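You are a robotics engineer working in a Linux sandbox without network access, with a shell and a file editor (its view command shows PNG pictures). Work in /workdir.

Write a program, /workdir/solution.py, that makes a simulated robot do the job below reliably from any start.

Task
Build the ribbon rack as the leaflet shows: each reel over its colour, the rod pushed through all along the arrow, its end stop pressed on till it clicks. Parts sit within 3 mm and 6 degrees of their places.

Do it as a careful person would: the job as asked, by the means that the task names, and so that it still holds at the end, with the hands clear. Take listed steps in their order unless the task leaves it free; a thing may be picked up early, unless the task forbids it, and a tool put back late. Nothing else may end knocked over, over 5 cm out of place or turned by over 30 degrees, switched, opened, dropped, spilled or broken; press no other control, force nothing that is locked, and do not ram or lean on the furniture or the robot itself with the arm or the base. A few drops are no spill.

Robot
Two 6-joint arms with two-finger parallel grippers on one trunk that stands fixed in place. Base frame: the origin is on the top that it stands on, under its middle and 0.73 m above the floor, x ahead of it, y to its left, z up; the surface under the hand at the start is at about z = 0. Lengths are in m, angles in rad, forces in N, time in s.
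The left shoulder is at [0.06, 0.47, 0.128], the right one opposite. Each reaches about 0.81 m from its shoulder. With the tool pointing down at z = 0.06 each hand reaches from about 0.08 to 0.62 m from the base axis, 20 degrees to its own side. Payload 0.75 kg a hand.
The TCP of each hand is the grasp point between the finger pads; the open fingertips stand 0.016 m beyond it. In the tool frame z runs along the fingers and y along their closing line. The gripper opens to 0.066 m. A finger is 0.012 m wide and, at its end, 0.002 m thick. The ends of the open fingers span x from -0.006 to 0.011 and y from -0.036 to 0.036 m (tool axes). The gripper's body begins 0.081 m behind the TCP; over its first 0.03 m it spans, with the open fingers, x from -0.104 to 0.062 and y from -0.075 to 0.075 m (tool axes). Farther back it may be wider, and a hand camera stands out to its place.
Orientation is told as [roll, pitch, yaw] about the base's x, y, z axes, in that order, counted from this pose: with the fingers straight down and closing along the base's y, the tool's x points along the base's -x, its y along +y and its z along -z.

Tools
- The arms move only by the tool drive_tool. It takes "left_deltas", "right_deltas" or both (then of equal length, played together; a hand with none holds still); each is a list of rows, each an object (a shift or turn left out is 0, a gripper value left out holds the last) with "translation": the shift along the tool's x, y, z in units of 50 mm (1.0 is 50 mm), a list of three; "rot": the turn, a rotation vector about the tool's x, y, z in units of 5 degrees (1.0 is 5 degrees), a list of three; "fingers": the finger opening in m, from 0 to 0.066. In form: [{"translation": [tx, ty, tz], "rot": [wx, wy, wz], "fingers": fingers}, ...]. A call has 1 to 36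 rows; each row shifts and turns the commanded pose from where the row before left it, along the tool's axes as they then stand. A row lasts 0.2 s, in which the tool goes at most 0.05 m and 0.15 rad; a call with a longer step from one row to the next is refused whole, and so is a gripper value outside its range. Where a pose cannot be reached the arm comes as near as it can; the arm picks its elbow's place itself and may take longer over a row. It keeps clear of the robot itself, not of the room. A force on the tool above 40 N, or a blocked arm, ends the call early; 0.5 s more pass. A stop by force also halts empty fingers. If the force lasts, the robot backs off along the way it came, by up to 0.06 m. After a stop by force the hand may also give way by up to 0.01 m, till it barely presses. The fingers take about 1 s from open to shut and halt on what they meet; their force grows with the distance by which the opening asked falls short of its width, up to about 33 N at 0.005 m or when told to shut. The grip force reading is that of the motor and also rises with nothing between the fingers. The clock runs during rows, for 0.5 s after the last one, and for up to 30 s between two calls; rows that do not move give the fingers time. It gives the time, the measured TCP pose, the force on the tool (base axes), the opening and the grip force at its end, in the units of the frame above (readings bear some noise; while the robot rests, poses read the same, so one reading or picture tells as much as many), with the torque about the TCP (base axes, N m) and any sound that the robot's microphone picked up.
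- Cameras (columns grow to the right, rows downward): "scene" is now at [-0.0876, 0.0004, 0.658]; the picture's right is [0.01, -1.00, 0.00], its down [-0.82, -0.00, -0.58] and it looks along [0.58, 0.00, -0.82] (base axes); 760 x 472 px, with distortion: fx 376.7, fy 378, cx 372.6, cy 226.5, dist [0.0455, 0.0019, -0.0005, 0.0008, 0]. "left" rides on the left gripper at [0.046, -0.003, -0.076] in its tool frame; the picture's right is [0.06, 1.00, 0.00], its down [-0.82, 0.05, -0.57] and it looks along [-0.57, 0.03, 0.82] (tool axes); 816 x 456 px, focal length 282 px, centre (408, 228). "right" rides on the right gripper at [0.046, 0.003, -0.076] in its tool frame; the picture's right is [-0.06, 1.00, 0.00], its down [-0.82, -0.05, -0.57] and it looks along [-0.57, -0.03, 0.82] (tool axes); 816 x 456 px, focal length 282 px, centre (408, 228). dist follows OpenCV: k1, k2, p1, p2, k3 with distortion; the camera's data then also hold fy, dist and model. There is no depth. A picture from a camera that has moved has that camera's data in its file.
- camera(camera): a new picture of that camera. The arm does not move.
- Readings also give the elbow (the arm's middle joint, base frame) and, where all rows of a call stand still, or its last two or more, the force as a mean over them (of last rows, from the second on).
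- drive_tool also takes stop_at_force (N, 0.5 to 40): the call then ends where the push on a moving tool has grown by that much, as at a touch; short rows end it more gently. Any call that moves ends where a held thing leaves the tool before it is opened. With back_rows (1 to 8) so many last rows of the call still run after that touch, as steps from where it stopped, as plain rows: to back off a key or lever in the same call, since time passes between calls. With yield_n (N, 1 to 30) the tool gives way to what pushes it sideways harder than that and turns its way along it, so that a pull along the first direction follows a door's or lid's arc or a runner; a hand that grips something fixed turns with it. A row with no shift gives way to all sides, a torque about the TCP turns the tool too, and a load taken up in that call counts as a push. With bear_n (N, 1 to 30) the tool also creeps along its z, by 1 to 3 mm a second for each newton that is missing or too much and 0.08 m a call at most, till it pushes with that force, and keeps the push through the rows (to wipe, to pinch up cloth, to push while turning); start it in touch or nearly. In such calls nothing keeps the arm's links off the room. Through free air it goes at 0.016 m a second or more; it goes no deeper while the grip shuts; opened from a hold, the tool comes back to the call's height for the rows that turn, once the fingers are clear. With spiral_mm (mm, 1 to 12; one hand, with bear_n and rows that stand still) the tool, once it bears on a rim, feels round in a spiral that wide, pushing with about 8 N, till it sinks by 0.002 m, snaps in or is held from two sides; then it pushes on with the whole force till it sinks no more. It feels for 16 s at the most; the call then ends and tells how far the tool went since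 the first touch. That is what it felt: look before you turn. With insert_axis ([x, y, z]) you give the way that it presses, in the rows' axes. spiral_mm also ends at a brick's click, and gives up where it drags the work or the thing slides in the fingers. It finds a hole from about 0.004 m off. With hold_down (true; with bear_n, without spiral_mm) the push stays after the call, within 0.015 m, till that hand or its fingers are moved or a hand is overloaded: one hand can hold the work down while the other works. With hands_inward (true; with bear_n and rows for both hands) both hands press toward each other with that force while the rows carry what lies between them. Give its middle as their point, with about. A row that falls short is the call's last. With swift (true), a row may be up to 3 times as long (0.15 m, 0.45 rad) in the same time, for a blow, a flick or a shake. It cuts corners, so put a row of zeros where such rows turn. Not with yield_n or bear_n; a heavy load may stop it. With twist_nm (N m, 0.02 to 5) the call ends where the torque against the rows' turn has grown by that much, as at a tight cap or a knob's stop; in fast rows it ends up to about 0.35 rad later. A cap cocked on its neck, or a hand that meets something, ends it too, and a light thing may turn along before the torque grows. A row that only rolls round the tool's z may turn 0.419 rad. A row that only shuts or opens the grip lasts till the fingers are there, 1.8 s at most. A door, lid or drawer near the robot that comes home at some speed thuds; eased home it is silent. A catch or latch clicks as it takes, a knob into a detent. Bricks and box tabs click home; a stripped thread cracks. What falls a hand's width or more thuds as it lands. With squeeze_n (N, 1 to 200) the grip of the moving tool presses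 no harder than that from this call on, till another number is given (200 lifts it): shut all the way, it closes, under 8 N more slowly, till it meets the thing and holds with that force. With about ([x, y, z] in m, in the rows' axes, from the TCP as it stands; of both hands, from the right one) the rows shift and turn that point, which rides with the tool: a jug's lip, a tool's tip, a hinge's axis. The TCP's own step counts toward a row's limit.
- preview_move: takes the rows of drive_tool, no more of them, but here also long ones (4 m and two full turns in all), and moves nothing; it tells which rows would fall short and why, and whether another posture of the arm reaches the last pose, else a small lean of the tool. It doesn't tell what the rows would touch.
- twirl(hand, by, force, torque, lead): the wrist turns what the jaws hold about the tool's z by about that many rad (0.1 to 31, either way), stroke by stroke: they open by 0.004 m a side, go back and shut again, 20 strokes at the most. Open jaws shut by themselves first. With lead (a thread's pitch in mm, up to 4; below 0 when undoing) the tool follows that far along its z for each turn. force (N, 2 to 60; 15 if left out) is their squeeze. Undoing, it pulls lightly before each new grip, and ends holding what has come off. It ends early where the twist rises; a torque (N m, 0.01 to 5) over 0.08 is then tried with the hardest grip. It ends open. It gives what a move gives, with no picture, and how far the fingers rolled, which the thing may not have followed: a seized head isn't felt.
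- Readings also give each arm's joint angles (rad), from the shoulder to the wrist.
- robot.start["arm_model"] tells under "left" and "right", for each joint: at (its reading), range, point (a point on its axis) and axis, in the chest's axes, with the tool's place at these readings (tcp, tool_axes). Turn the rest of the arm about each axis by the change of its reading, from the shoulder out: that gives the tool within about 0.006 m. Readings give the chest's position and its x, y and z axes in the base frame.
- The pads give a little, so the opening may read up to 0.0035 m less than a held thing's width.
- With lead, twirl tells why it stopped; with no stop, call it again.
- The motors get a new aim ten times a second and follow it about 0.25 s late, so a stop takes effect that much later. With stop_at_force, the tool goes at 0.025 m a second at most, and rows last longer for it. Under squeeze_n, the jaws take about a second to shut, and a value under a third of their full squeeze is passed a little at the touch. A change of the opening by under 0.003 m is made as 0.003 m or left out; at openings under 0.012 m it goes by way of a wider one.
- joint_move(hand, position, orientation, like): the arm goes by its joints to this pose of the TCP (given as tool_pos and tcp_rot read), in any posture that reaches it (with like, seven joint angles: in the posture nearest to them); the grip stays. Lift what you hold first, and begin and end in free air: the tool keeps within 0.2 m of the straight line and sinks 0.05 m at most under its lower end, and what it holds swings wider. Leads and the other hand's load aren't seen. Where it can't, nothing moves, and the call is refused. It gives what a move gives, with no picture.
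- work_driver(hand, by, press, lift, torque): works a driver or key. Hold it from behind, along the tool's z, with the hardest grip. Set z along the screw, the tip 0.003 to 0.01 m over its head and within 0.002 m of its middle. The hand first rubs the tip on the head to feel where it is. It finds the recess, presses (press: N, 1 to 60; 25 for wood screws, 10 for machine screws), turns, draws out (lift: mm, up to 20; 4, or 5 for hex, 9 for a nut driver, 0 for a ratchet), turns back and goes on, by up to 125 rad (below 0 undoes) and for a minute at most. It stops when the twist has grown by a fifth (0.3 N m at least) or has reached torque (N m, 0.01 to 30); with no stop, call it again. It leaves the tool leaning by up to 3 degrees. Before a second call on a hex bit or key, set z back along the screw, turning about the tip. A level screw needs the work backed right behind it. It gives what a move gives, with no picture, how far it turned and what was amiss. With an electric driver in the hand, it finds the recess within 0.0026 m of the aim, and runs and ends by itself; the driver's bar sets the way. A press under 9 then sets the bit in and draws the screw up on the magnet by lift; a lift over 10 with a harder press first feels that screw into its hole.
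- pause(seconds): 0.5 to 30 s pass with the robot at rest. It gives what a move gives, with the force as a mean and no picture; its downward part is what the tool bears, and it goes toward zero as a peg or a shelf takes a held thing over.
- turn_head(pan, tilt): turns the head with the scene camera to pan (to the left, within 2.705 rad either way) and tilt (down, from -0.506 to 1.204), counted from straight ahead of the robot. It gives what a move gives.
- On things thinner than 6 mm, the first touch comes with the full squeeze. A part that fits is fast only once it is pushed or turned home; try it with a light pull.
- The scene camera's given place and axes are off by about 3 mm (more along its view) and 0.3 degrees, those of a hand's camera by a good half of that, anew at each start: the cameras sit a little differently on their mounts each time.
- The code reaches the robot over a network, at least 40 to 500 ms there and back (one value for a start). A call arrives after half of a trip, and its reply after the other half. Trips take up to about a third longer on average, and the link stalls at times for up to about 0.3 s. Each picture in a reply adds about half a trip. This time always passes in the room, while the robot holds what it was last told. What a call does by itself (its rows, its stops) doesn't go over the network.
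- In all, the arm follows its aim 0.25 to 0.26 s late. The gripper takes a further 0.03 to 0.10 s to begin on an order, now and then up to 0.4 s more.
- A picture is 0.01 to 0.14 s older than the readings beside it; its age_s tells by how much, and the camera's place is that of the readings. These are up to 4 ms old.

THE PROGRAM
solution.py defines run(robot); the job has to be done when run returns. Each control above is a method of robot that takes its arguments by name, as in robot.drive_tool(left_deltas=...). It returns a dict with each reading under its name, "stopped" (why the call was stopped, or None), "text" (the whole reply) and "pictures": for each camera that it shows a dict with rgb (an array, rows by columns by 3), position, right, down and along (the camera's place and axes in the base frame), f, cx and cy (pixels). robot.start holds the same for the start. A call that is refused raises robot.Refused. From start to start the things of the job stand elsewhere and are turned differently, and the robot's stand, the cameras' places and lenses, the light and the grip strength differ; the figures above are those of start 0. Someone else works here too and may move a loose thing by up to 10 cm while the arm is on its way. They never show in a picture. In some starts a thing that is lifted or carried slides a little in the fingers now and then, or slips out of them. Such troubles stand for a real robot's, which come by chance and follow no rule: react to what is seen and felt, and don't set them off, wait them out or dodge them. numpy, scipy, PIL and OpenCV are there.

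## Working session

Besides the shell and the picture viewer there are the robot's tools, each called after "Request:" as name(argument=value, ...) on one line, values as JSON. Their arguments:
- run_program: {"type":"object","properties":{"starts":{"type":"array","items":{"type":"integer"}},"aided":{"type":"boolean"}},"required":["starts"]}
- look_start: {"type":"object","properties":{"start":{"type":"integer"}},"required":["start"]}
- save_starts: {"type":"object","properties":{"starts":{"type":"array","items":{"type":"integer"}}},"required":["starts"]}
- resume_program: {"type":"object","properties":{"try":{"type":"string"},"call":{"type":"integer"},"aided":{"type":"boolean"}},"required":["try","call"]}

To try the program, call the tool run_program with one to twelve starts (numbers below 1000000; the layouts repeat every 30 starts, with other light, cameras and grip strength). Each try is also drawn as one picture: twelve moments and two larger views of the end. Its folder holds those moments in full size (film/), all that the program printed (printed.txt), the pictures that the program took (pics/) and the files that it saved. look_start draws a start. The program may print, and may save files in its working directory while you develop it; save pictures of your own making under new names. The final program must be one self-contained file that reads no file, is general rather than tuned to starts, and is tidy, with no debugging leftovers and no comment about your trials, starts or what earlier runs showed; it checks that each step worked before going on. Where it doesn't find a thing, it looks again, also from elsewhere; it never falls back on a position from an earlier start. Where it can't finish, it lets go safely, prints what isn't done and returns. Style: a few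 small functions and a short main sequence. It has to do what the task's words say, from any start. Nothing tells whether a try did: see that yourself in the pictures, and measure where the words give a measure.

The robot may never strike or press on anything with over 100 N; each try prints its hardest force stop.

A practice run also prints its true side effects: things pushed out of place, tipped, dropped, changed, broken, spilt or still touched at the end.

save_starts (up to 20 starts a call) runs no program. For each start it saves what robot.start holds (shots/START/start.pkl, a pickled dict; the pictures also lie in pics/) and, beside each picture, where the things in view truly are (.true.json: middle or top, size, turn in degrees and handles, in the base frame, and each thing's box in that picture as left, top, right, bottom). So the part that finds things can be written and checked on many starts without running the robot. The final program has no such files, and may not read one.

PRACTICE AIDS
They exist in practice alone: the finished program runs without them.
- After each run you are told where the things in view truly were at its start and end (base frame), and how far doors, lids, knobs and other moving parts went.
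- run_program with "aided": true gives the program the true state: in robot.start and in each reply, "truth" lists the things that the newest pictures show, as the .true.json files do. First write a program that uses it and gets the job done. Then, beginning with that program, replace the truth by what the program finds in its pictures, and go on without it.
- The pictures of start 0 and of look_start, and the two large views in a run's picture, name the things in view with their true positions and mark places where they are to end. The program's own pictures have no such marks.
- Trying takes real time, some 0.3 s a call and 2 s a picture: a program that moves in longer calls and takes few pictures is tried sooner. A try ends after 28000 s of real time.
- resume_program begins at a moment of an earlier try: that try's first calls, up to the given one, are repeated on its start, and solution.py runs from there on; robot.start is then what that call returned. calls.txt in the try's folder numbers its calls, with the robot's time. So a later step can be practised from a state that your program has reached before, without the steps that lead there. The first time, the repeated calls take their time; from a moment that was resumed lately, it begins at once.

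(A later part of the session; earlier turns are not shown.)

View /workdir/v/a.png

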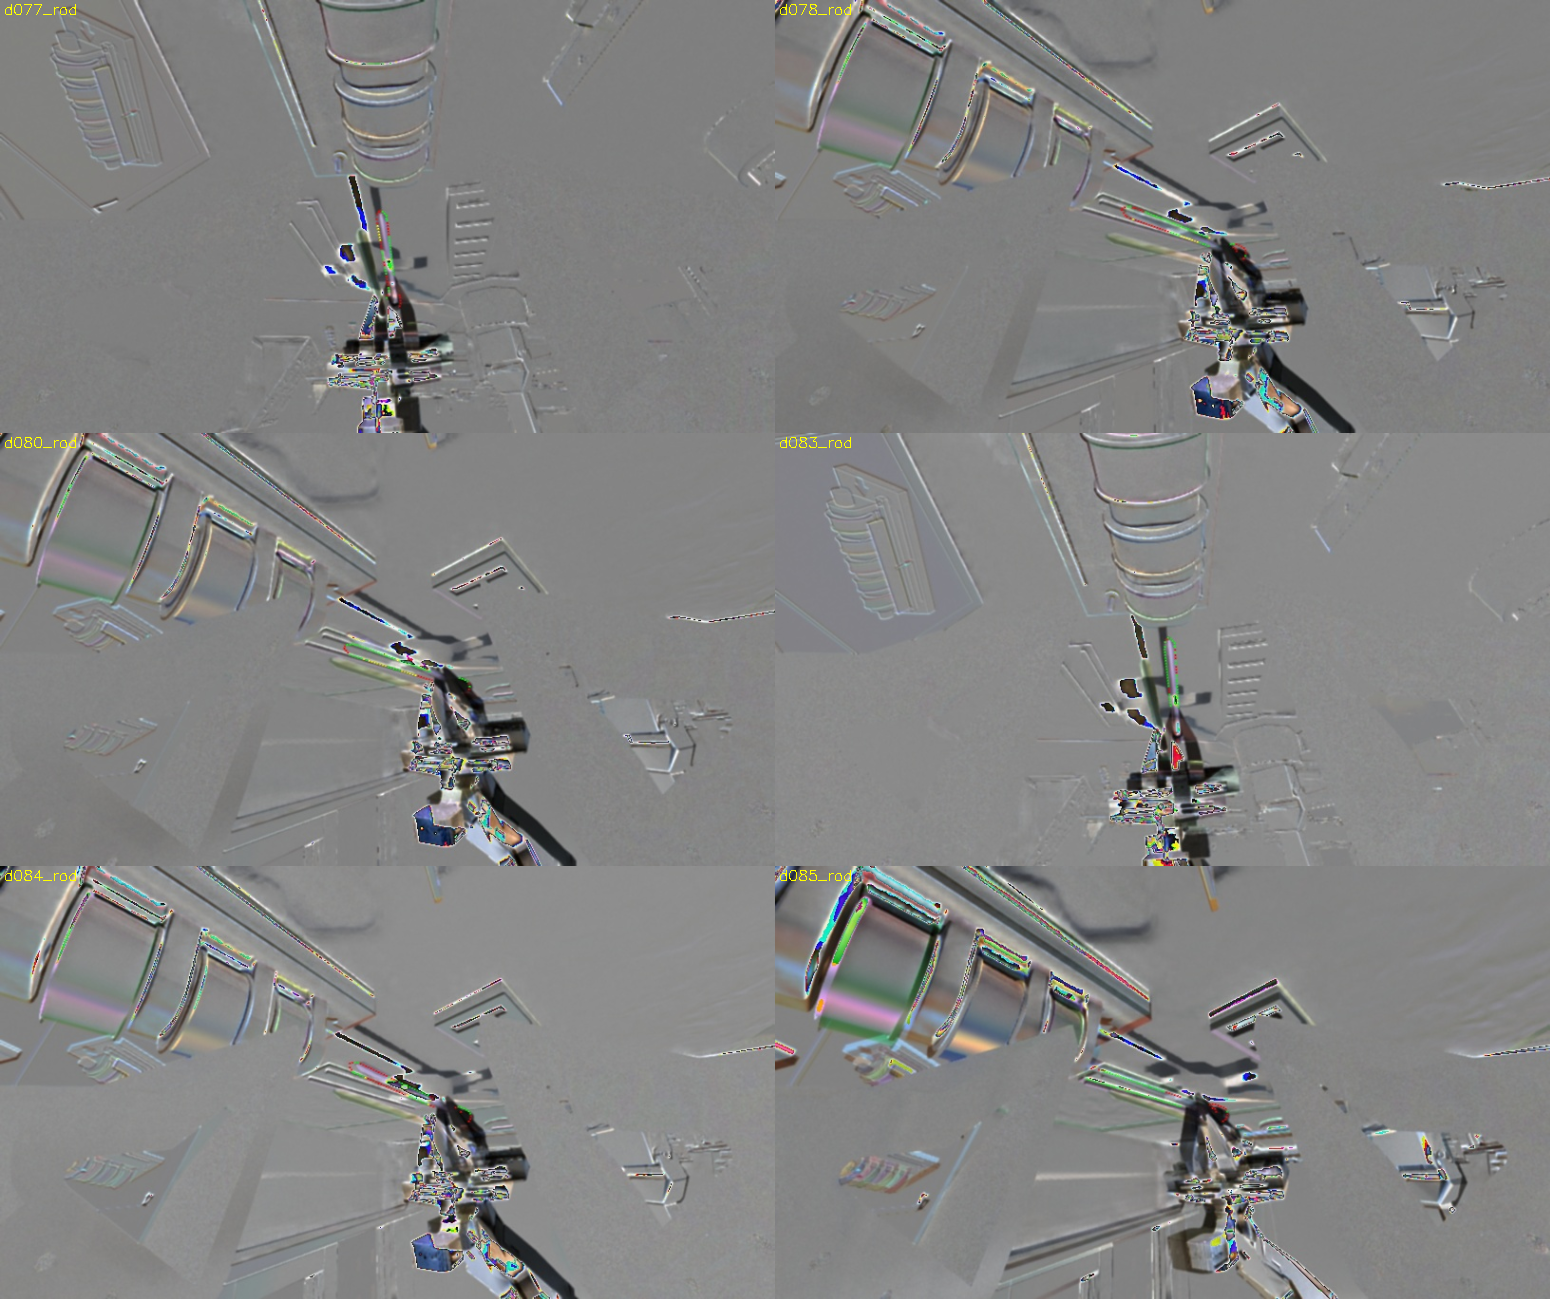

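```bash
cd /workdir && ls && wc -l src/* && cat src/00_head* src/10_shapes* src/20_models*
```

```text
__pycache__
build.py
bundle.py
dev.py
dry.py
dry_a.txt
dry_b.txt
e.py
ed.py
full.py
log.txt
mont.py
pics
runs
shots
solution.py
src
src_ctx5
src_ctx7
src_ctx8
src_ctx9
src_old
src_v3
start0
t1.py
t10.py
t11.py
t12.py
t13.py
t14.py
t15.py
t16.py
t17.py
t18.py
t2.py
t20.py
t21.py
t22.py
t23.py
t24.py
t25.py
t26.py
t27.py
t28.py
t3.py
t30.py
t31.py
t32.py
t33.py
t34.py
t35.py
t36.py
t37.py
t38.py
t4.py
t40.py
t41.py
t42.py
t43.py
t44.py
t5.py
t6.py
t7.py
t8.py
t9.py
tq.py
tr.py
v
xlib.py
zoom.py
   63 src/00_head.py
   86 src/10_shapes.py
   71 src/20_models.py
  220 src/30_vision.py
   98 src/35_find.py
   62 src/36_kit.py
  153 src/40_arm.py
  183 src/50_hand.py
  192 src/60_handling.py
   69 src/70_steps.py
  253 src/75_rod.py
   81 src/78_bar.py
  105 src/90_main.py
 1636 total
"""Builds the ribbon rack: dividers, reels, rod, end stop, guide bar and scale.

Every thing has a small model of convex solids whose outline is fitted to the pictures.
The hands are steered by what their own cameras see of the held part and of its place.
Lengths are in metres, angles in degrees, and poses are 4 x 4 matrices.
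"""
from collections import namedtuple

import cv2
import numpy as np
from scipy.optimize import linear_sum_assignment
from scipy.spatial import ConvexHull, Delaunay
from scipy.spatial.transform import Rotation

MM = 0.001


# ---------------------------------------------------------------- poses

def shift(x=0.0, y=0.0, z=0.0):
    pose = np.eye(4)
    pose[:3, 3] = x, y, z
    return pose


def turn(x=0.0, y=0.0, z=0.0):
    pose = np.eye(4)
    pose[:3, :3] = cv2.Rodrigues(np.radians([x, y, z]))[0]
    return pose


def from_twist(twist):
    return shift(*twist[:3]) @ turn(*twist[3:])


def to_twist(pose):
    return np.r_[pose[:3, 3], Rotation.from_matrix(pose[:3, :3]).as_rotvec(degrees=True)]


def in_metres(twist):
    """A twist given in mm and degrees."""
    return np.multiply(twist, (MM, MM, MM, 1, 1, 1))


def step(x=0.0, y=0.0, z=0.0):
    """A shift given in mm."""
    return shift(x * MM, y * MM, z * MM)


def between(a, b):
    """Shift and turn from pose a to pose b, in the axes of a."""
    return to_twist(inv(a) @ b)


def apply(pose, points):
    return np.asarray(points) @ pose[:3, :3].T + pose[:3, 3]


def heading(pose):
    return np.degrees(np.arctan2(pose[1, 0], pose[0, 0]))


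inv, norm = np.linalg.inv, np.linalg.norm


# ---------------------------------------------------------------- shapes

class Shape:
    """Convex solids, each given in mm as (first end polygon, second end polygon, colour)."""

    def __init__(self, solids):
        normals, offsets, ends, faces, owners, starts = [], [], [], [], [], []
        for index, (a, b, _) in enumerate(solids):
            a, b = np.array(a) * MM, np.array(b) * MM
            a2, b2, first, count = np.roll(a, -1, 0), np.roll(b, -1, 0), len(normals), len(a)
            normal = np.vstack([np.cross(b2 - a, b - a2), np.cross(a, a2).sum(0), np.cross(b, b2).sum(0)])
            normal /= norm(normal, axis=1, keepdims=True)
            on_face = np.vstack([a, a[0], b[0]])
            normal *= np.sign(((on_face - (a + b).mean(0) / 2) * normal).sum(1))[:, None]
            starts.append(first)
            normals += list(normal)
            offsets += list((normal * on_face).sum(1))
            for i in range(count):
                ends += [(a[i], b[i]), (a[i], a2[i]), (b[i], b2[i])]
                faces += [(first + i, first + other) for other in ((i - 1) % count, count, count + 1)]
                owners += [index] * 3
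        self.normals, self.offsets, self.starts = np.float32(normals), np.float32(offsets), starts
        self.ends, self.faces, self.owners = np.array(ends), np.array(faces), np.array(owners)
        self.colours = np.array([solid[2] for solid in solids], float)
        self.corners = self.ends[:, 0]
        self.radius = norm(self.ends, axis=2).max()

    def silhouette(self, eye):
        facing = self.normals @ eye > self.offsets
        rim = facing[self.faces[:, 0]] != facing[self.faces[:, 1]]
        return self.ends[rim], self.owners[rim]

    def cast(self, eye, rays):
        """Depth of the first solid on each ray, its index and the index of its face."""
        depth, (solid, face) = np.full(len(rays), np.inf), np.zeros((2, len(rays)), int)
        near = norm(np.cross(rays, eye), axis=1) < self.radius * norm(rays, axis=1)
        slope = np.float32(rays[near]) @ self.normals.T + np.float32(1e-12)
        cut = np.float32(self.offsets - self.normals @ eye) / slope
        enter = np.maximum.reduceat(np.where(slope < 0, cut, -np.inf), self.starts, axis=1)
        leave = np.minimum.reduceat(np.where(slope > 0, cut, np.inf), self.starts, axis=1)
        enter[(enter >= leave) | (enter < 0)] = np.inf
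        depth[near], solid[near] = enter.min(1), enter.argmin(1)
        face[near] = abs(cut - depth[near, None]).argmin(1)
        return depth, solid, face


def prism(axis, low, high, polygon, colour, upper=None):
    ends = (polygon, low), (polygon if upper is None else upper, high)
    return (*(np.insert(np.array(p, float), axis, at, axis=1) for p, at in ends), colour)


def box(x, y, z, colour):
    return prism(2, *z, [(x[0], y[0]), (x[1], y[0]), (x[1], y[1]), (x[0], y[1])], colour)


def disc(axis, low, high, radius, colour, at=(0, 0), upper=None, sides=20):
    angles = np.arange(sides) * 2 * np.pi / sides
    ring = np.c_[np.cos(angles), np.sin(angles)] * (1 + 3.3 / sides ** 2)
    return prism(axis, low, high, ring * radius + at, colour, ring * (upper or radius) + at)


def spots(half, radius, colour, at=(0, 0), sides=20):
    """Round marks on the two faces of a part that is twice so thick along x."""
    return [disc(0, *around(side * half, 0.02), radius, colour, at, sides=sides) for side in (-1, 1)]


def around(middle, half):
    return middle - half, middle + half


class Body:
    """A shape at a pose, and the body that it rests on: itself where that is the table, none where it is in a hand.

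    The pose of a loose body is known only roughly, so it is no landmark. A missing one has to be searched for.
    """
    loose = missing = False

    def __init__(self, name, shape, pose, on=None):
        self.name, self.shape, self.pose, self.on = name, shape, pose, on or self

    def distance(self, points):
        """About how far the nearest of these points is from the body."""
        beyond = apply(inv(self.pose), points) @ self.shape.normals.T - self.shape.offsets
        return np.maximum.reduceat(beyond, self.shape.starts, axis=1).min()


# ---------------------------------------------------------------- the things, in mm and RGB

TABLE, WALNUT, HOLLOW, BEECH = (123, 142, 121), (122, 86, 70), (36, 24, 18), (205, 165, 120)
WHITE, BRASS, STEEL, GREY, BLACK = (205, 198, 192), (205, 160, 60), (205, 207, 212), (130, 130, 138), (48, 48, 50)
RIBBONS = {'purple reel': (140, 85, 160), 'blue reel': (70, 100, 170), 'green reel': (75, 140, 88),
           'yellow reel': (230, 185, 60), 'red reel': (190, 58, 62)}
UNKNOWN = (np.nan,) * 3

DECK, ROW, PITCH, GROOVE, PEGS = 22, 18, 40, -48, ((-115, -28), (115, -28))
AXLE = DECK + 34.7
SLOTS = [PITCH * (i - 2.5) for i in range(6)]
CRADLES = {colour: PITCH * (2 - i) for i, colour in enumerate(RIBBONS)}


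def base_shape():
    """x runs along the base to the arrow's end, y from the scale's groove to the reels."""
    face = DECK - 1, DECK + 0.02
    solids = [box((-139.5, 139.5), (-57.8, 57.8), (DECK - 16, DECK), WALNUT), box((-102.2, 102.2), around(GROOVE, 1.85), face, HOLLOW),
              box((125.6, 138), around(ROW, 4.9), face, WHITE),
              prism(2, *face, [(125.6, ROW - 12), (125.6, ROW + 12), (110.2, ROW)], WHITE)]
    solids += [box(around(x, 6.2), around(ROW, 23.3), face, HOLLOW) for x in SLOTS]
    solids += [box(around(x, 11.9), around(ROW + side, 2.9), (DECK, DECK + 5.7), RIBBONS[colour])
               for colour, x in CRADLES.items() for side in (-19, 19)]
    for at in PEGS:
        solids += [disc(2, DECK, DECK + 4, 6.4, BRASS, at, sides=12), disc(2, DECK, DECK + 17, 2.75, BRASS, at, sides=8),
                   disc(2, DECK + 17, DECK + 20.3, 2.75, BRASS, at, upper=1.5, sides=8)]
    return Shape(solids)


def divider_shape():
    corner = [(9 + 14 * np.cos(a), 47 + 14 * np.sin(a)) for a in np.linspace(0, np.pi / 2, 5)]
    return Shape([prism(0, -6, 6, [(-23, 0), (23, 0)] + corner + [(-y, z) for y, z in corner[::-1]], BEECH),
                  *spots(6, 5.7, (90, 68, 52), (0, 47), sides=12)])


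def reel_shape(colour):
    return Shape([disc(0, -12, -10.4, 29, WHITE, sides=32), disc(0, 10.4, 12, 29, WHITE, sides=32),
                  disc(0, -11, 11, 26.8, colour, sides=32), *spots(12, 22, colour), *spots(12.02, 13, WHITE)])


def finger_shape(side, tip, root, back, colour):
    """A tapering finger; tip and root are given as (least x, greatest x, thickness, z)."""
    ends = [[(x0, -back * side), (x1, -back * side), (x1, y * side), (x0, y * side)] for x0, x1, y, _ in (tip, root)]
    return prism(2, tip[3], root[3], ends[0], colour, ends[1])


BASE, DIVIDER = base_shape(), divider_shape()
REELS, ANY_REEL = {name: reel_shape(colour) for name, colour in RIBBONS.items()}, reel_shape(UNKNOWN)
ROD = Shape([disc(0, -125.5, -103.5, 10.8, BLACK), disc(0, -103.5, 118, 4.9, STEEL, sides=16),
             disc(0, 118, 125.5, 4.9, STEEL, upper=1.8, sides=16)])
STOP = Shape([disc(0, -11, 9, 10.8, BLACK), disc(0, 9, 11, 10.8, BLACK, upper=8.5), disc(0, -11.02, -10.9, 5.2, (5, 5, 5))])
BAR = Shape([box((-125, 125), (-7, 7), (0, 10), BEECH)] + [disc(2, 9.9, 10.02, 3.5, HOLLOW, (x, 0), sides=12) for x, _ in PEGS])
SCALE = Shape([box((-101.6, 101.6), (-1.45, 1.45), (0, 30), (210, 175, 80))])
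DIVIDER_TRAY = Shape([box((-130, 130), (-32.2, 32.2), (0, 12.5), GREY)])
REEL_TRAY = Shape([box((-135, 135), (-30, 30), (0, 4.5), GREY)])
ROD_TRAY = Shape([box((-125, 126), (-66, 18), (0, 4.5), (150, 148, 155))]
                 + [box(around(x, 5), around(y, 2.5), (4.5, 29.5), GREY) for x in (-75, 75) for y in (-8.5, 8.5)])
SCALE_TRAY = Shape([box((-60, 60), (-16, 16), (0, 12), GREY)])
LEAFLET = Shape([prism(0, -210, 210, [(0, 0), (4, 0), (141, 269), (137, 269)], (225, 215, 200))])
FINGERTIPS = {side: Shape([finger_shape(side, (-1.85, 8, 1.85, 15.7), (-7.9, 17, 11, -20.3), 0, BLACK)]) for side in (-1, 1)}
FINGER_ROOTS = {side: Shape([finger_shape(side, (-10, 19, 13, -18), (-14, 27, 19, -45), 1, UNKNOWN),
                             box((-14, 32), (-side, 24 * side), (-64, -45), UNKNOWN)]) for side in (-1, 1)}
FINGER_MASKS = {side: Shape([finger_shape(side, (-3, 9.2, 2.8, 17), (-9.5, 18.5, 12.5, -20), 0.6, UNKNOWN)]) for side in (-1, 1)}
FINGER_POINTS = np.array([(np.interp(-z, (-15.7, 20, 45), xs), y * np.interp(-z, (-15.7, 20, 45), (1.85, 11, 19)), z)
                          for z in np.arange(15.7, -60, -5) for xs in ((-1.85, -8, -14), (3, 4, 6), (8, 17, 27)) for y in (0, 1)])


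def finger_bodies(tool, opening, kinds=(FINGER_MASKS, FINGER_ROOTS)):
    return [Body('finger', shapes[side], tool @ shift(y=side * opening / 2)) for shapes in kinds for side in (-1, 1)]
```

```bash
cd /workdir && cat src/30_vision* src/35_find*
```

```text
# ---------------------------------------------------------------- fitting outlines to pictures

SHADE = 0.45


def tone(rgb):
    """Log brightness and log chroma: their steps do not depend on exposure or colour cast."""
    r, g, b = np.moveaxis(np.log(rgb + 10.0), -1, 0)
    return np.stack([(r + g + b) * 0.15, r - g, (r + g) * 0.4 - b * 0.8], -1)


class View:
    """A picture without lens distortion, and the pose of its camera."""

    def __init__(self, picture):
        rgb, self.f = picture['rgb'], picture['f']
        self.centre = np.array([picture['cx'], picture['cy']]) - 0.5
        if 'dist' in picture:
            lens, plain = (np.array([[self.f, 0, self.centre[0]], [0, fy, self.centre[1]], [0, 0, 1]])
                           for fy in (picture['fy'], self.f))
            rgb = cv2.undistort(rgb, lens, np.array(picture['dist']), None, plain)
        self.rgb = cv2.GaussianBlur(np.float32(rgb), (0, 0), 0.7)
        self.size = np.array(rgb.shape[1::-1])
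        self.pose = shift(*picture['position'])
        axes = np.c_[picture['right'], picture['down'], picture['along']]
        self.pose[:3, :3] = Rotation.from_matrix(axes).as_matrix()
        self.slopes = None

    def project(self, points):
        local = apply(inv(self.pose), points)
        return self.centre + self.f * local[..., :2] / np.maximum(local[..., 2:], 0.005), local[..., 2]

    def rays(self, pixels):
        return np.c_[(pixels - self.centre) / self.f, np.ones(len(pixels))] @ self.pose[:3, :3].T

    def on_level(self, pixels, height):
        rays, eye = self.rays(pixels), self.pose[:3, 3]
        return eye + rays * ((height - eye[2]) / np.minimum(rays[:, 2:], -1e-3))

    def sample(self, pixels):
        return cv2.remap(self.rgb, np.float32(pixels), None, cv2.INTER_LINEAR, borderMode=cv2.BORDER_REPLICATE)

    def without(self, other):
        """Takes out what another picture from the same place shows too."""
        self.rgb = (self.rgb + 10) / (other.rgb + 10) * 140 - 10
        return self

    def cast(self, bodies, pixels):
        """Depth, body index, solid index, colour and how much darker it may look, as the models give them at these pixels."""
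        rays, count = self.rays(pixels), len(pixels)
        depth, body, solid = np.full(count, np.inf), np.full(count, -1), np.zeros(count, int)
        colour, shade = np.tile(np.array(TABLE, float), (count, 1)), np.zeros(count)
        for index, b in enumerate(bodies):
            d, s, face = b.shape.cast(apply(inv(b.pose), self.pose[:3, 3]), rays @ b.pose[:3, :3])
            hit = d < depth
            depth[hit], body[hit], solid[hit], colour[hit] = d[hit], index, s[hit], b.shape.colours[s[hit]]
            shade[hit] = SHADE * (1 - np.maximum(b.shape.normals[face[hit]] @ b.pose[2, :3], 0))
        return depth, body, solid, colour, shade


class Outline:
    """Points on the visible outlines of some bodies, with the step in tone that each should show."""

    def __init__(self, view, bodies, others, spacing):
        ends, owners = [], []
        for index, b in enumerate(bodies):
            e, s = b.shape.silhouette(apply(inv(b.pose), view.pose[:3, 3]))
            ends.append(apply(b.pose, e))
            owners.append(np.c_[np.full(len(s), index), s])
        ends, owners = np.vstack(ends), np.vstack(owners)
        pixels, depth = view.project(ends)
        depth = np.maximum(depth, 0.02)
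        run = pixels[:, 1] - pixels[:, 0]
        length = np.minimum(norm(run, axis=1), 2000) + 1e-6
        total = np.cumsum(length)
        along = np.arange(spacing / 2, total[-1], spacing)
        edge = np.searchsorted(total, along)
        part = 1 - (total[edge] - along) / length[edge]
        part = part * depth[edge, 0] / (part * depth[edge, 0] + (1 - part) * depth[edge, 1])
        points = ends[edge, 0] + part[:, None] * (ends[edge, 1] - ends[edge, 0])
        pixels, depth = view.project(points)
        keep = (depth > 0.02) & (pixels > 3).all(1) & (pixels < view.size - 4).all(1)
        points, pixels, depth, edge = points[keep], pixels[keep], depth[keep], edge[keep]
        run = view.project(points + 1e-3 * (ends[edge, 1] - ends[edge, 0]))[0] - pixels
        normals = np.c_[run[:, 1], -run[:, 0]] / (norm(run, axis=1, keepdims=True) + 1e-12)
        sides = [view.cast(bodies + others, pixels + side * normals) for side in (-1.0, 1.0)]
        own = [(body == owners[edge, 0]) & (solid == owners[edge, 1]) for _, body, solid, *_ in sides]
        behind = np.where(own[0], sides[1][0], sides[0][0]) > depth - 2 * MM
        steps = tone(sides[1][3]) - tone(sides[0][3])
        keep = (own[0] != own[1]) & behind & (norm(steps, axis=1) > 0.1)
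        self.points, self.normals, self.steps = points[keep], normals[keep], steps[keep]
        self.leeway = np.c_[-sides[1][4], sides[0][4]][keep]

    def likeness(self, seen):
        """Size of each step seen (points along the last axis but one), of the step wanted, and how alike they are."""
        wanted = np.broadcast_to(np.float32(self.steps), seen.shape).copy()
        wanted[..., 0] = np.clip(seen[..., 0], *(self.steps[:, :1] + self.leeway).T)
        size, least = (np.sqrt(np.einsum('...i,...i', a, a)) + 1e-6 for a in (seen, wanted))
        return size, np.maximum(least, 0.2), np.maximum(np.einsum('...i,...i', seen, wanted) / size / least, 0)

    def responses(self, view, reach):
        """How well each place along each point's normal looks like its edge."""
        offsets = np.arange(-reach - 2, reach + 3)
        across = view.project(self.points)[0][:, None] + offsets[:, None] * self.normals[:, None]
        tangents = (self.normals[:, ::-1] * (1.3, -1.3))[:, None]
        rgb = sum(view.sample(across + k * tangents) for k in (-1, 0, 1)) / 3
        tones = tone(rgb)
        size, wanted, likeness = self.likeness((tones[:, 4:] - tones[:, :-4]).swapaxes(0, 1))
        brighter = np.where(self.steps[:, :1, None] > 0, rgb[:, 4:] - rgb[:, :-4], rgb[:, :-4] - rgb[:, 4:]).min(2) > 30
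        burnt = brighter & (np.maximum(rgb[:, 4:], rgb[:, :-4]).max(2) > 245)
        strength = np.maximum((np.minimum(size / np.minimum(0.5 * wanted, 0.3), 1) * likeness ** 1.5).T, 0.7 * burnt)
        slope = norm(rgb[:, 3:-1] - rgb[:, 1:-3], axis=2)
        before, here, after = slope[:, :-2], slope[:, 1:-1], slope[:, 2:]
        peak = (here >= before) & (here > after)
        fraction = 0.5 * (before - after) / np.minimum(before - 2 * here + after, -1e-6)
        return offsets[3:-3] + np.clip(fraction, -0.5, 0.5), strength[:, 1:-1] * peak

    def matches(self, view, within=1.3):
        """For each point, from 0 to 1, how clearly its edge lies where the model has it."""
        if not len(self.points):
            return np.zeros(0)
        offsets, strength = self.responses(view, 4)
        return (strength * (abs(offsets) < within)).max(1)


def pixel_rates(view, points, pivot):
    """Motion of the points' pixels for each unit of a twist about the pivot."""
    rates = []
    for axis, unit in enumerate([1e-5] * 3 + [0.01] * 3):
        motion = pivot @ from_twist(np.eye(6)[axis] * unit) @ inv(pivot)
        rates.append((view.project(apply(motion, points))[0] - view.project(points)[0]) / unit)
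    return np.stack(rates, -1)


def move_bodies(bodies, pivot, twist):
    motion = pivot @ from_twist(twist) @ inv(pivot)
    for b in bodies:
        b.pose = motion @ b.pose
    return motion


def refine(view, bodies, others, pivot, slack, reaches, twist=None, spacing=4):
    """Moves the bodies as one onto their edges in the picture; returns the twist about the pivot."""
    twist = np.zeros(6) if twist is None else twist
    prior = 1 / np.square(slack)
    for reach in reaches:
        outline = Outline(view, bodies, others, spacing)
        if len(outline.points) < 8:
            break
        offsets, strength = outline.responses(view, int(2 * reach) + 2)
        rates = np.einsum('ni,nij->nj', outline.normals, pixel_rates(view, outline.points, pivot @ from_twist(twist)))
        step, rows = np.zeros(6), np.arange(len(rates))
        for width in np.geomspace(reach, max(reach / 3, 0.6), 5):
            miss = offsets - (rates @ step)[:, None]
            weight = strength ** 2 / (1 + (miss / width) ** 2) ** 2
            best = weight.argmax(1)
            weighted = rates.T * weight[rows, best] / (0.5 + width ** 2)
            step = np.linalg.solve(weighted @ rates + np.diag(prior), weighted @ offsets[rows, best] - prior * twist)
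        move_bodies(bodies, pivot @ from_twist(twist), step)
        twist = to_twist(from_twist(twist) @ from_twist(step))
    return twist


def coarse_scores(view, outline, pivot, twists):
    """How well the outline lies on the picture's edges after each of many twists."""
    if view.slopes is None:
        tones = np.float32(tone(cv2.GaussianBlur(view.rgb, (0, 0), 1.6)))
        view.slopes = [cv2.Sobel(tones, cv2.CV_32F, dx, 1 - dx, scale=0.55) for dx in (1, 0)]
    local = apply(inv(pivot), outline.points)
    turned = np.einsum('kij,nj->kni', Rotation.from_rotvec(twists[:, 3:], degrees=True).as_matrix(), local)
    pixels = np.float32(view.project(apply(pivot, turned + twists[:, None, :3]))[0])
    slope = sum(cv2.remap(s, pixels, None, cv2.INTER_LINEAR) * np.float32(n)[:, None]
                for s, n in zip(view.slopes, outline.normals.T))
    size, wanted, likeness = outline.likeness(slope)
    return (np.minimum(size * likeness / np.minimum(0.5 * wanted, 0.3), 1) * likeness ** 2).mean(1)


def agreement(view, bodies, others):
    """Share of the bodies' outline that the picture bears out, and the number of points that it rests on."""
    matches = Outline(view, bodies, others, 3).matches(view)
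    return (matches.mean() if len(matches) > 7 else 0.0), len(matches)


def fit(view, bodies, others, pivot, slack, wide=True):
    """Fits the bodies within about twice the slack (three shifts, three turns about the pivot)."""
    slack, poses, seeds = np.array(slack, float), [b.pose for b in bodies], [np.zeros(6)]
    if wide:
        seeds += likely_twists(view, bodies, others, pivot, slack)
    results = []
    for seed in seeds:
        move_bodies(bodies, pivot, seed)
        twist = refine(view, bodies, others, pivot, slack, (5, 3, 1.5), seed)
        share, count = agreement(view, bodies, others)
        results.append((share * (1 - 0.01 * np.sum(np.square(twist / slack))), share, count, twist))
        for b, pose in zip(bodies, poses):
            b.pose = pose
    _, share, count, twist = max(results, key=lambda result: result[0])
    move_bodies(bodies, pivot, twist)
    return share, count, twist


def likely_twists(view, bodies, others, pivot, slack, wanted=3):
    """Starting points for a fit, from a random search that narrows round its best finds."""
    outline, random = Outline(view, bodies, others, 4), np.random.default_rng(0)
    if len(outline.points) < 8:
        return []
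    pick = random.permutation(len(outline.points))[:160]
    vars(outline).update({name: values[pick] for name, values in vars(outline).items()})
    twists = random.normal(size=(3000, 6)) * slack
    for spread in (0.3, 0.15, 0.08, 0):
        scores = coarse_scores(view, outline, pivot, twists) - 0.002 * np.square(twists / slack).sum(1)
        best = twists[np.argsort(-scores)[:40]]
        twists = np.vstack([best, np.repeat(best, 25, 0) + random.normal(size=(1000, 6)) * slack * spread])
    rates, found = pixel_rates(view, outline.points, pivot), []
    for twist in best:
        if all(norm(rates @ (twist - other), axis=1).mean() > 5 for other in found):
            found.append(twist)
    return found[:wanted]


# ---------------------------------------------------------------- searching the table

FOUND = 0.66
TONE_SPREAD = np.float32([0.6, 0.13, 0.16])
TABLE_TOP = np.mgrid[0.04:0.72:0.006, -0.66:0.66:0.006, 0:1].reshape(3, -1).T
TABLE_TONE = tone(np.array(TABLE))


def unlike(tones, wanted):
    """From 0 to 1, how much tones differ from the wanted ones; strong colours may differ more."""
    square = np.square((tones - np.float32(wanted)) / TONE_SPREAD).sum(-1) / (1 + norm(wanted[..., 1:], axis=-1)) ** 2
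    return square / (1 + square)


class Overview(View):
    """A picture of the whole table, its colour cast taken out by the table's own colour."""

    def __init__(self, picture):
        super().__init__(picture)
        self.tones = np.float32(tone(self.rgb))
        self.tones += TABLE_TONE - np.median(self.tones_at(TABLE_TOP[norm(TABLE_TOP - (0.28, 0, 0), axis=1) < 0.25]), axis=0)
        bare = TABLE_TOP[unlike(self.tones_at(TABLE_TOP), TABLE_TONE) < 0.1, :2]
        self.table = TABLE_TOP[Delaunay(bare[ConvexHull(bare).vertices]).find_simplex(TABLE_TOP[:, :2]) >= 0]

    def tones_at(self, points):
        pixels = np.clip(self.project(points)[0] + 0.5, 0, self.size - 1).astype(int)
        return self.tones[pixels[..., 1], pixels[..., 0]]

    def probes(self, bodies, others, count):
        """Points on some bodies and close round them, and the tones that they may show; an unknown colour is any ribbon's."""
        corners = self.project(np.vstack([apply(b.pose, b.shape.corners) for b in bodies]))[0]
        (left, top), (right, bottom) = np.clip([corners.min(0) - 5, corners.max(0) + 5], 0, self.size).astype(int)
        grid = np.mgrid[left:right + 1, top:bottom + 1]
        pixels, size = grid.reshape(2, -1).T, grid.shape[1:]
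        depth, body, _, colour, shade = self.cast(bodies + others, pixels)
        close = cv2.dilate(np.uint8((body >= 0) & (body < len(bodies))).reshape(size), np.ones((7, 7)))
        pick = np.random.default_rng(0).permutation(np.flatnonzero(close))[:count]
        paints = RIBBONS.values() if np.isnan(colour).any() else [TABLE]
        drawn = [np.float32(np.where(np.isnan(colour), paint, colour) * (1 - 0.8 * shade[:, None])) for paint in paints]
        wanted = [tone(cv2.GaussianBlur(d.reshape(*size, 3), (0, 0), 1.1).reshape(-1, 3)[pick]) for d in drawn]
        points = self.pose[:3, 3] + self.rays(pixels) * np.nan_to_num(depth, posinf=0)[:, None]
        return np.where(body[:, None] < 0, self.on_level(pixels, 0), points)[pick], np.array(wanted)

    def misfit(self, points, wanted):
        tones = self.tones_at(points)
        return np.min([unlike(tones, w[:points.shape[-2]]) for w in wanted], axis=0).mean(-1)

    def resemblance(self, bodies, others):
        """From 0 to 1, how well the picture bears out the colours and the edges of these bodies."""
        return 0.75 * (1 - self.misfit(*self.probes(bodies, others, 2000))) + 0.25 * agreement(self, bodies, others)[0]

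    def candidates(self, bodies, places):
        """The likeliest poses for the first body, with the rest fixed to it; yaws count from the line of sight."""
        home, ahead, found = bodies[0].pose, shift(0.32, self.pose[1, 3]), []
        bearings = np.arctan2(places[:, 1] - self.pose[1, 3], places[:, 0] - self.pose[0, 3])
        frames = np.tile(np.eye(4), (len(places), 1, 1))
        frames[:, :3, :3], frames[:, :3, 3] = Rotation.from_rotvec(np.outer(bearings, (0, 0, 1))).as_matrix(), places
        for yaw in np.arange(0, 360, min(0.7 / bodies[0].shape.radius, 15)):
            level = turn(z=yaw) @ shift(*-home[:2, 3]) @ home
            points, wanted = self.probes([Body(b.name, b.shape, ahead @ level @ inv(home) @ b.pose) for b in bodies], [], 600)
            best = frames
            for count, kept in ((25, 400), (120, 40), (600, 3)):
                misfit = self.misfit((points[:count] - ahead[:3, 3]) @ best[:, :3, :3].swapaxes(1, 2) + best[:, None, :3, 3], wanted)
                best = best[np.argsort(misfit)[:kept]]
            found += zip(np.sort(misfit), best @ level)
        poses = []
        for _, pose in sorted(found, key=lambda entry: entry[0]):
            if len(poses) < 4 and all(norm(between(pose, other) / in_metres([15] * 6)) > 1 for other in poses):
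                poses.append(pose)
        return poses

    def polish(self, bodies, others):
        """Slides and turns the bodies a little, first onto their colours and then onto their edges."""
        points, wanted = self.probes(bodies, others, 1200)
        pivot, best, random = shift(*bodies[0].pose[:3, 3]), np.zeros(6), np.random.default_rng(0)
        for spread in (8, 5, 3, 1.5):
            twists = [best, *(best + in_metres(random.normal(0, spread, (100, 6)) * (1, 1, 0, 0, 0, 0.3)))]
            best = twists[self.misfit(np.array([apply(pivot @ from_twist(t) @ inv(pivot), points) for t in twists]), wanted).argmin()]
        move_bodies(bodies, pivot, best)
        fit(self, bodies, others, pivot, in_metres((2, 2, 0.01, 0.01, 0.01, 1.5)), wide=False)

    def find(self, bodies, others, near=1.0):
        """Slides and turns the bodies as one to where the picture shows them best. Returns the resemblance there."""
        first, results = bodies[0], []
        places = self.table[norm(self.table[:, :2] - first.pose[:2, 3], axis=1) < near]
        height = apply(first.pose, first.shape.corners)[:, 2].mean()
        places = places[unlike(self.tones_at(places + (0, 0, height)), TABLE_TONE) > 0.2]
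        places = places[self.cast(others, self.project(places + (0, 0, height))[0])[1] < 0]
        for pose in self.candidates(bodies, places):
            move_bodies(bodies, np.eye(4), to_twist(pose @ inv(first.pose)))
            self.polish(bodies, others)
            results.append((self.resemblance(bodies, others), first.pose))
        note('   find', first.name, len(places), *[float(r[0]) for r in results])  # dev
        score, pose = max(results, key=lambda result: result[0], default=(0, first.pose))
        move_bodies(bodies, np.eye(4), to_twist(pose @ inv(first.pose)))
        return score
```

```bash
cd /workdir && cat src/36_kit* src/40_arm*
```

```text
class Kit(list):
    """All the things, each group laid out as it is packed, till a picture tells where it stands."""

    def __init__(self):
        def thing(name, shape, on=None, at=(0, 0, 0)):
            self.append(Body(name, shape, step(*at), on))
            return self[-1]
        super().__init__()
        self.base, self.bar = thing('base', BASE), thing('guide bar', BAR)
        tray = thing('divider tray', DIVIDER_TRAY)
        self.dividers = [thing('divider', DIVIDER, tray, (44 * (i - 2.5), 0, 6)) for i in range(6)]
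        tray = thing('rod tray', ROD_TRAY)
        self.rod, self.stop = thing('rod', ROD, tray, (0, 0, 25)), thing('end stop', STOP, tray, (0, -51, 16))
        self.scale = thing('scale', SCALE, thing('scale holder', SCALE_TRAY), (0, 0, 4))
        tray = thing('reel tray', REEL_TRAY)
        self.reels = [thing('reel', ANY_REEL, tray, (55 * (i - 2), 0, 34)) for i in range(5)]
        self.leaflet = thing('leaflet', LEAFLET, at=(2000, 0, 0))
        self.parts, self.sides = [*self.dividers, *self.reels, self.rod, self.stop, self.bar, self.scale], (-1.0, 1.0)

    def split(self, support):
        """A support with what rests on it, and all else."""
        return [b for b in self if b.on is support], [b for b in self if b.on is not support]

    def free_space(self, points):
        """How far these points keep from the leaflet and from the table's sides, where there may be walls."""
        return min(self.leaflet.distance(points), points[:, 1].min() - self.sides[0], self.sides[1] - points[:, 1].max())

    def locate(self, view, support, near=1.0):
        group, others = self.split(support)
        if support.missing:
            return self.search(view, support)
        if support is self.leaflet:
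            self.sides = view.table[:, 1].min(), view.table[:, 1].max()
            support.pose = shift(self.base.pose[0, 3] + 0.13, self.base.pose[1, 3]) @ turn(z=-90)
            return fit(view, group, others, support.pose, in_metres((90, 35, 0.01, 0.01, 0.01, 8)))[0] > 0.2
        if support is self.reels[0].on and self.reels[0].name == 'reel':
            view.find(group, others)
            self.tell_colours(view)
            near = 0.03
        return view.find(group, others, near) > FOUND

    def search(self, view, part):
        """Looks for a missing part where it was last, and all over the table, whichever side it lies on."""
        others = [b for b in self if b is not part]
        best = max(FOUND, view.resemblance([part], others) + 0.15)
        for lying in (np.eye(4), turn(x=90), turn(y=90)):
            heights = apply(lying, part.shape.corners)[:, 2]
            guess = Body(part.name, part.shape, shift(z=-heights.min()) @ lying)
            score = view.find([guess], others) if np.ptp(heights) < 0.065 else 0
            if score > best:
                best, part.pose, part.on, part.loose = score, guess.pose, part, False
        part.missing = best <= FOUND
        return not part.missing

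    def tell_colours(self, view):
        costs = [[-view.resemblance([Body(name, shape, reel.pose)], [b for b in self if b is not reel])
                  for name, shape in REELS.items()] for reel in self.reels]
        note(np.round(costs, 2))  # dev
        for reel, index in zip(self.reels, linear_sum_assignment(costs)[1]):
            reel.name, reel.shape = list(REELS.items())[index]


# ---------------------------------------------------------------- the arms

DOWN = turn(y=180)
JOINT_LIMITS = np.array([(-170, 170), (-88, 78), (-99, 163), (-170, 170), (12, 123), (-171, 171)])
PLAY = np.array([(0.35, 0.5, 0.9, 0.35, 0.45, 0.4), (0, 2.5, 0.3, 0, 0, 0)])  # degrees, and more for each metre of reach
SAG = np.array([(0, -0.4, 0.5, 0, 0, 0), (0, 2.9, -0.3, 0, 0, 0)])
RUN_UP = np.array([0.3, 0.8, 0.5, 0.5, 0.5, 0.5])
STIFFNESS = np.array([1.25, 5, 5.2, 1.05, 1.4, 0.5])  # N m for each degree


class Trouble(Exception):
    """A step did not work out."""


class Arm:
    """One arm as its motors read it: kinematics, the pose last commanded (aim) and the lag of its joints."""

    def __init__(self, robot, side):
        self.robot, self.side, self.sign = robot, side, 1 if side == 'left' else -1
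        model = robot.start['arm_model'][side]
        points = np.array([model['point'][i] for i in (1, 3, 5)] + [model['tcp']])
        self.shoulder = points[0] + robot.start['chest position']
        self.links = norm(np.diff(points, axis=0), axis=1)
        self.take(robot.start)
        self.aim, self.goal, self.trim = self.reading, self.reading, np.zeros((2, 6))

    def take(self, reply):
        self.reply, self.opening = reply, reply[self.side + '_gripper_width']
        self.force = np.array(reply[self.side + '_contact_force'])
        self.reading = shift(*reply[self.side + '_tool_pos'])
        self.reading[:3, :3] = Rotation.from_euler('xyz', reply[self.side + '_tcp_rot']).as_matrix() @ DOWN[:3, :3]

    @property
    def joints(self):
        return self.inverse(self.reading)

    def forward(self, q):
        upper, fore, hand = self.links
        return (shift(*self.shoulder) @ turn(z=q[0]) @ turn(y=q[1]) @ shift(z=upper) @ turn(y=q[2]) @ shift(z=fore)
                @ turn(z=q[3]) @ turn(y=q[4]) @ turn(z=q[5]) @ shift(z=hand))

    def elbow(self, pose):
        q = self.inverse(pose)
        return apply(turn(z=q[0]) @ turn(y=q[1]), (0, 0, self.links[0])) + self.shoulder

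    def inverse(self, pose):
        upper, fore, hand = self.links
        x, y, z = wrist = pose[:3, 3] - hand * pose[:3, 2] - self.shoulder
        elbow = np.arccos(np.clip((wrist @ wrist - upper ** 2 - fore ** 2) / (2 * upper * fore), -1, 0.975))
        lean = np.arctan2(np.hypot(x, y), z) - np.arctan2(fore * np.sin(elbow), upper + fore * np.cos(elbow))
        q = np.degrees([np.arctan2(y, x), lean, elbow])
        rest = (turn(z=q[0]) @ turn(y=q[1] + q[2])).T @ pose
        angles = np.arctan2(rest[1, 2], rest[0, 2]), np.arccos(min(rest[2, 2], 1)), np.arctan2(rest[2, 1], -rest[2, 0])
        return np.concatenate([q, np.degrees(angles)])

    def room(self, pose):
        """Degrees left to the nearest end of a joint, or steps of 2 mm to the full stretch; below zero is out of reach."""
        q, wrist = self.inverse(pose), pose[:3, 3] - self.links[2] * pose[:3, 2] - self.shoulder
        stretch = (0.993 * self.links[:2].sum() - norm(wrist)) / (2 * MM)
        return min((q - JOINT_LIMITS[:, 0]).min(), (JOINT_LIMITS[:, 1] - q).min(), stretch)

    def clearance(self, points):
        """Steps of 2 mm between these points and the foot of the arm or the trunk."""
        to_foot = norm(points[:, :2] - self.shoulder[:2], axis=1) - 0.15 + 0.32 * points[:, 2]
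        return min(to_foot.min(), norm(points[:, :2], axis=1).min() - 0.08) / (2 * MM)

    def reaches(self, pose):
        """Asks the robot whether it can come down to this pose, and go a little nearer to its shoulder."""
        inward = (self.shoulder - pose[:3, 3]) * (1, 1, 0)
        line = self.line(self.aim, step(z=100) @ pose, 1)
        aims = [line[len(line) // 2], line[-1], shift(*4 * MM * inward / norm(inward)) @ pose]
        return 'fall short' not in self.robot.preview_move(**{self.side + '_deltas': self.rows(aims)})['text']

    def strain(self, force):
        """How far each joint has to be aimed ahead for the tool to push with this force."""
        q = self.joints
        shifts = np.array([(self.forward(q + nudge) - self.forward(q))[:3, 3] for nudge in 0.01 * np.eye(6)])
        return shifts @ force / np.radians(0.01) / STIFFNESS

    def rows(self, aims):
        steps = [between(a, b) for a, b in zip([self.aim] + aims, aims)]
        return [{'translation': (s[:3] / 0.05).tolist(), 'rot': (s[3:] / 5).tolist()} for s in steps]

    def play_out(self, aims):
        """Commands these poses, one a row."""
        for first in range(0, len(aims), 36):
            part = aims[first:first + 36]
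            self.take(self.robot.drive_tool(**{self.side + '_deltas': self.rows(part)}))
            self.aim = part[-1]
            if self.reply['stopped'] or 'out of reach' in self.reply['text']:
                self.aim = self.goal = self.reading
                note(self.reply['text'][:300])  # dev
                raise Trouble(f"the {self.side} arm was stopped: {self.reply['stopped'] or 'out of reach'}")

    def line(self, start, goal, pace):
        """Poses on a straight line; the tool turns the way round that the joints allow."""
        first, last = self.inverse(start), self.inverse(goal)
        swing = max(norm(between(start, goal)[3:]), abs(last[5] - first[5]) + abs(last[0] - first[0]))
        length = max(norm(goal[:3, 3] - start[:3, 3]), abs(last - first)[:3].max() / 200)
        count = int(max(length / pace, swing / 5.5)) + 1
        poses = []
        for part in np.arange(1, count + 1) / count:
            pose = self.forward(first + part * (last - first))
            pose[:3, 3] = start[:3, 3] + part * (goal[:3, 3] - start[:3, 3])
            poses.append(pose)
        return poses

    def joint_path(self, poses, pace):
        line = poses[:1]
        for goal in poses[1:]:
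            if self.room(goal) < -8:
                raise Trouble(f'the {self.side} arm cannot reach {goal[:3, 3].round(3)}')
            line += self.line(line[-1], goal, pace)
        return np.array([self.inverse(pose) for pose in line])

    def follow(self, path, gain=0):
        """Leads the joints along a path, each aimed ahead by its sag and by the play that friction gives it.

        With a gain, what a joint misses at the end trims its lag for the way that it last went.
        """
        lag, aims = path[0] - self.inverse(self.aim), []
        for before, q in zip(path, path[1:]):
            rising, most = np.int8(q > before), np.minimum(12 * abs(q - before), 1)
            reach = 1, norm(self.forward(q)[:2, 3] - self.shoulder[:2])
            wanted = rising.choose(self.trim) + reach @ (SAG + (0.5 - rising) * PLAY)
            lag += np.clip(wanted - lag, -most, most)
            aims.append(self.forward(q - lag))
        self.goal = self.forward(path[-1])
        self.play_out(aims)
        self.trim[rising, range(6)] += gain * np.clip(self.joints - path[-1], -0.6, 0.6) * (abs(wanted - lag) < 0.05)

    def run_up(self, goal, onward, gain):
        """Backs off, and comes to the goal with each joint moving the way that leads onward."""
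        q, now = self.inverse(goal), self.joints
        back = q - np.where(self.inverse(onward) > q, RUN_UP, -RUN_UP)
        self.follow(np.linspace(now, back, int(abs(back - now).max() / 0.8) + 5), gain)
        note('     back', (self.joints - back).round(2).tolist())  # dev
        self.follow(np.linspace(back, q, 7), gain)
        note('     forth', (self.joints - q).round(2).tolist(), self.trim.round(2).tolist())  # dev

    def jump(self, pose):
        """Goes by the joints to a pose, which is then the aim whatever that was before."""
        angles = Rotation.from_matrix(pose[:3, :3] @ DOWN[:3, :3]).as_euler('xyz')
        self.take(self.robot.joint_move(hand=self.side, position=pose[:3, 3].tolist(), orientation=angles.tolist(),
                                        like=self.reply[self.side + '_joint angles']))
        self.aim = self.goal = pose

    def grip(self, opening):
        """Sets the fingers' opening in mm."""
        if opening == 0 or abs(opening * MM - self.opening) > 2 * MM:
            self.take(self.robot.drive_tool(**{self.side + '_deltas': [{'fingers': min(opening, 66) * MM}]}))
```

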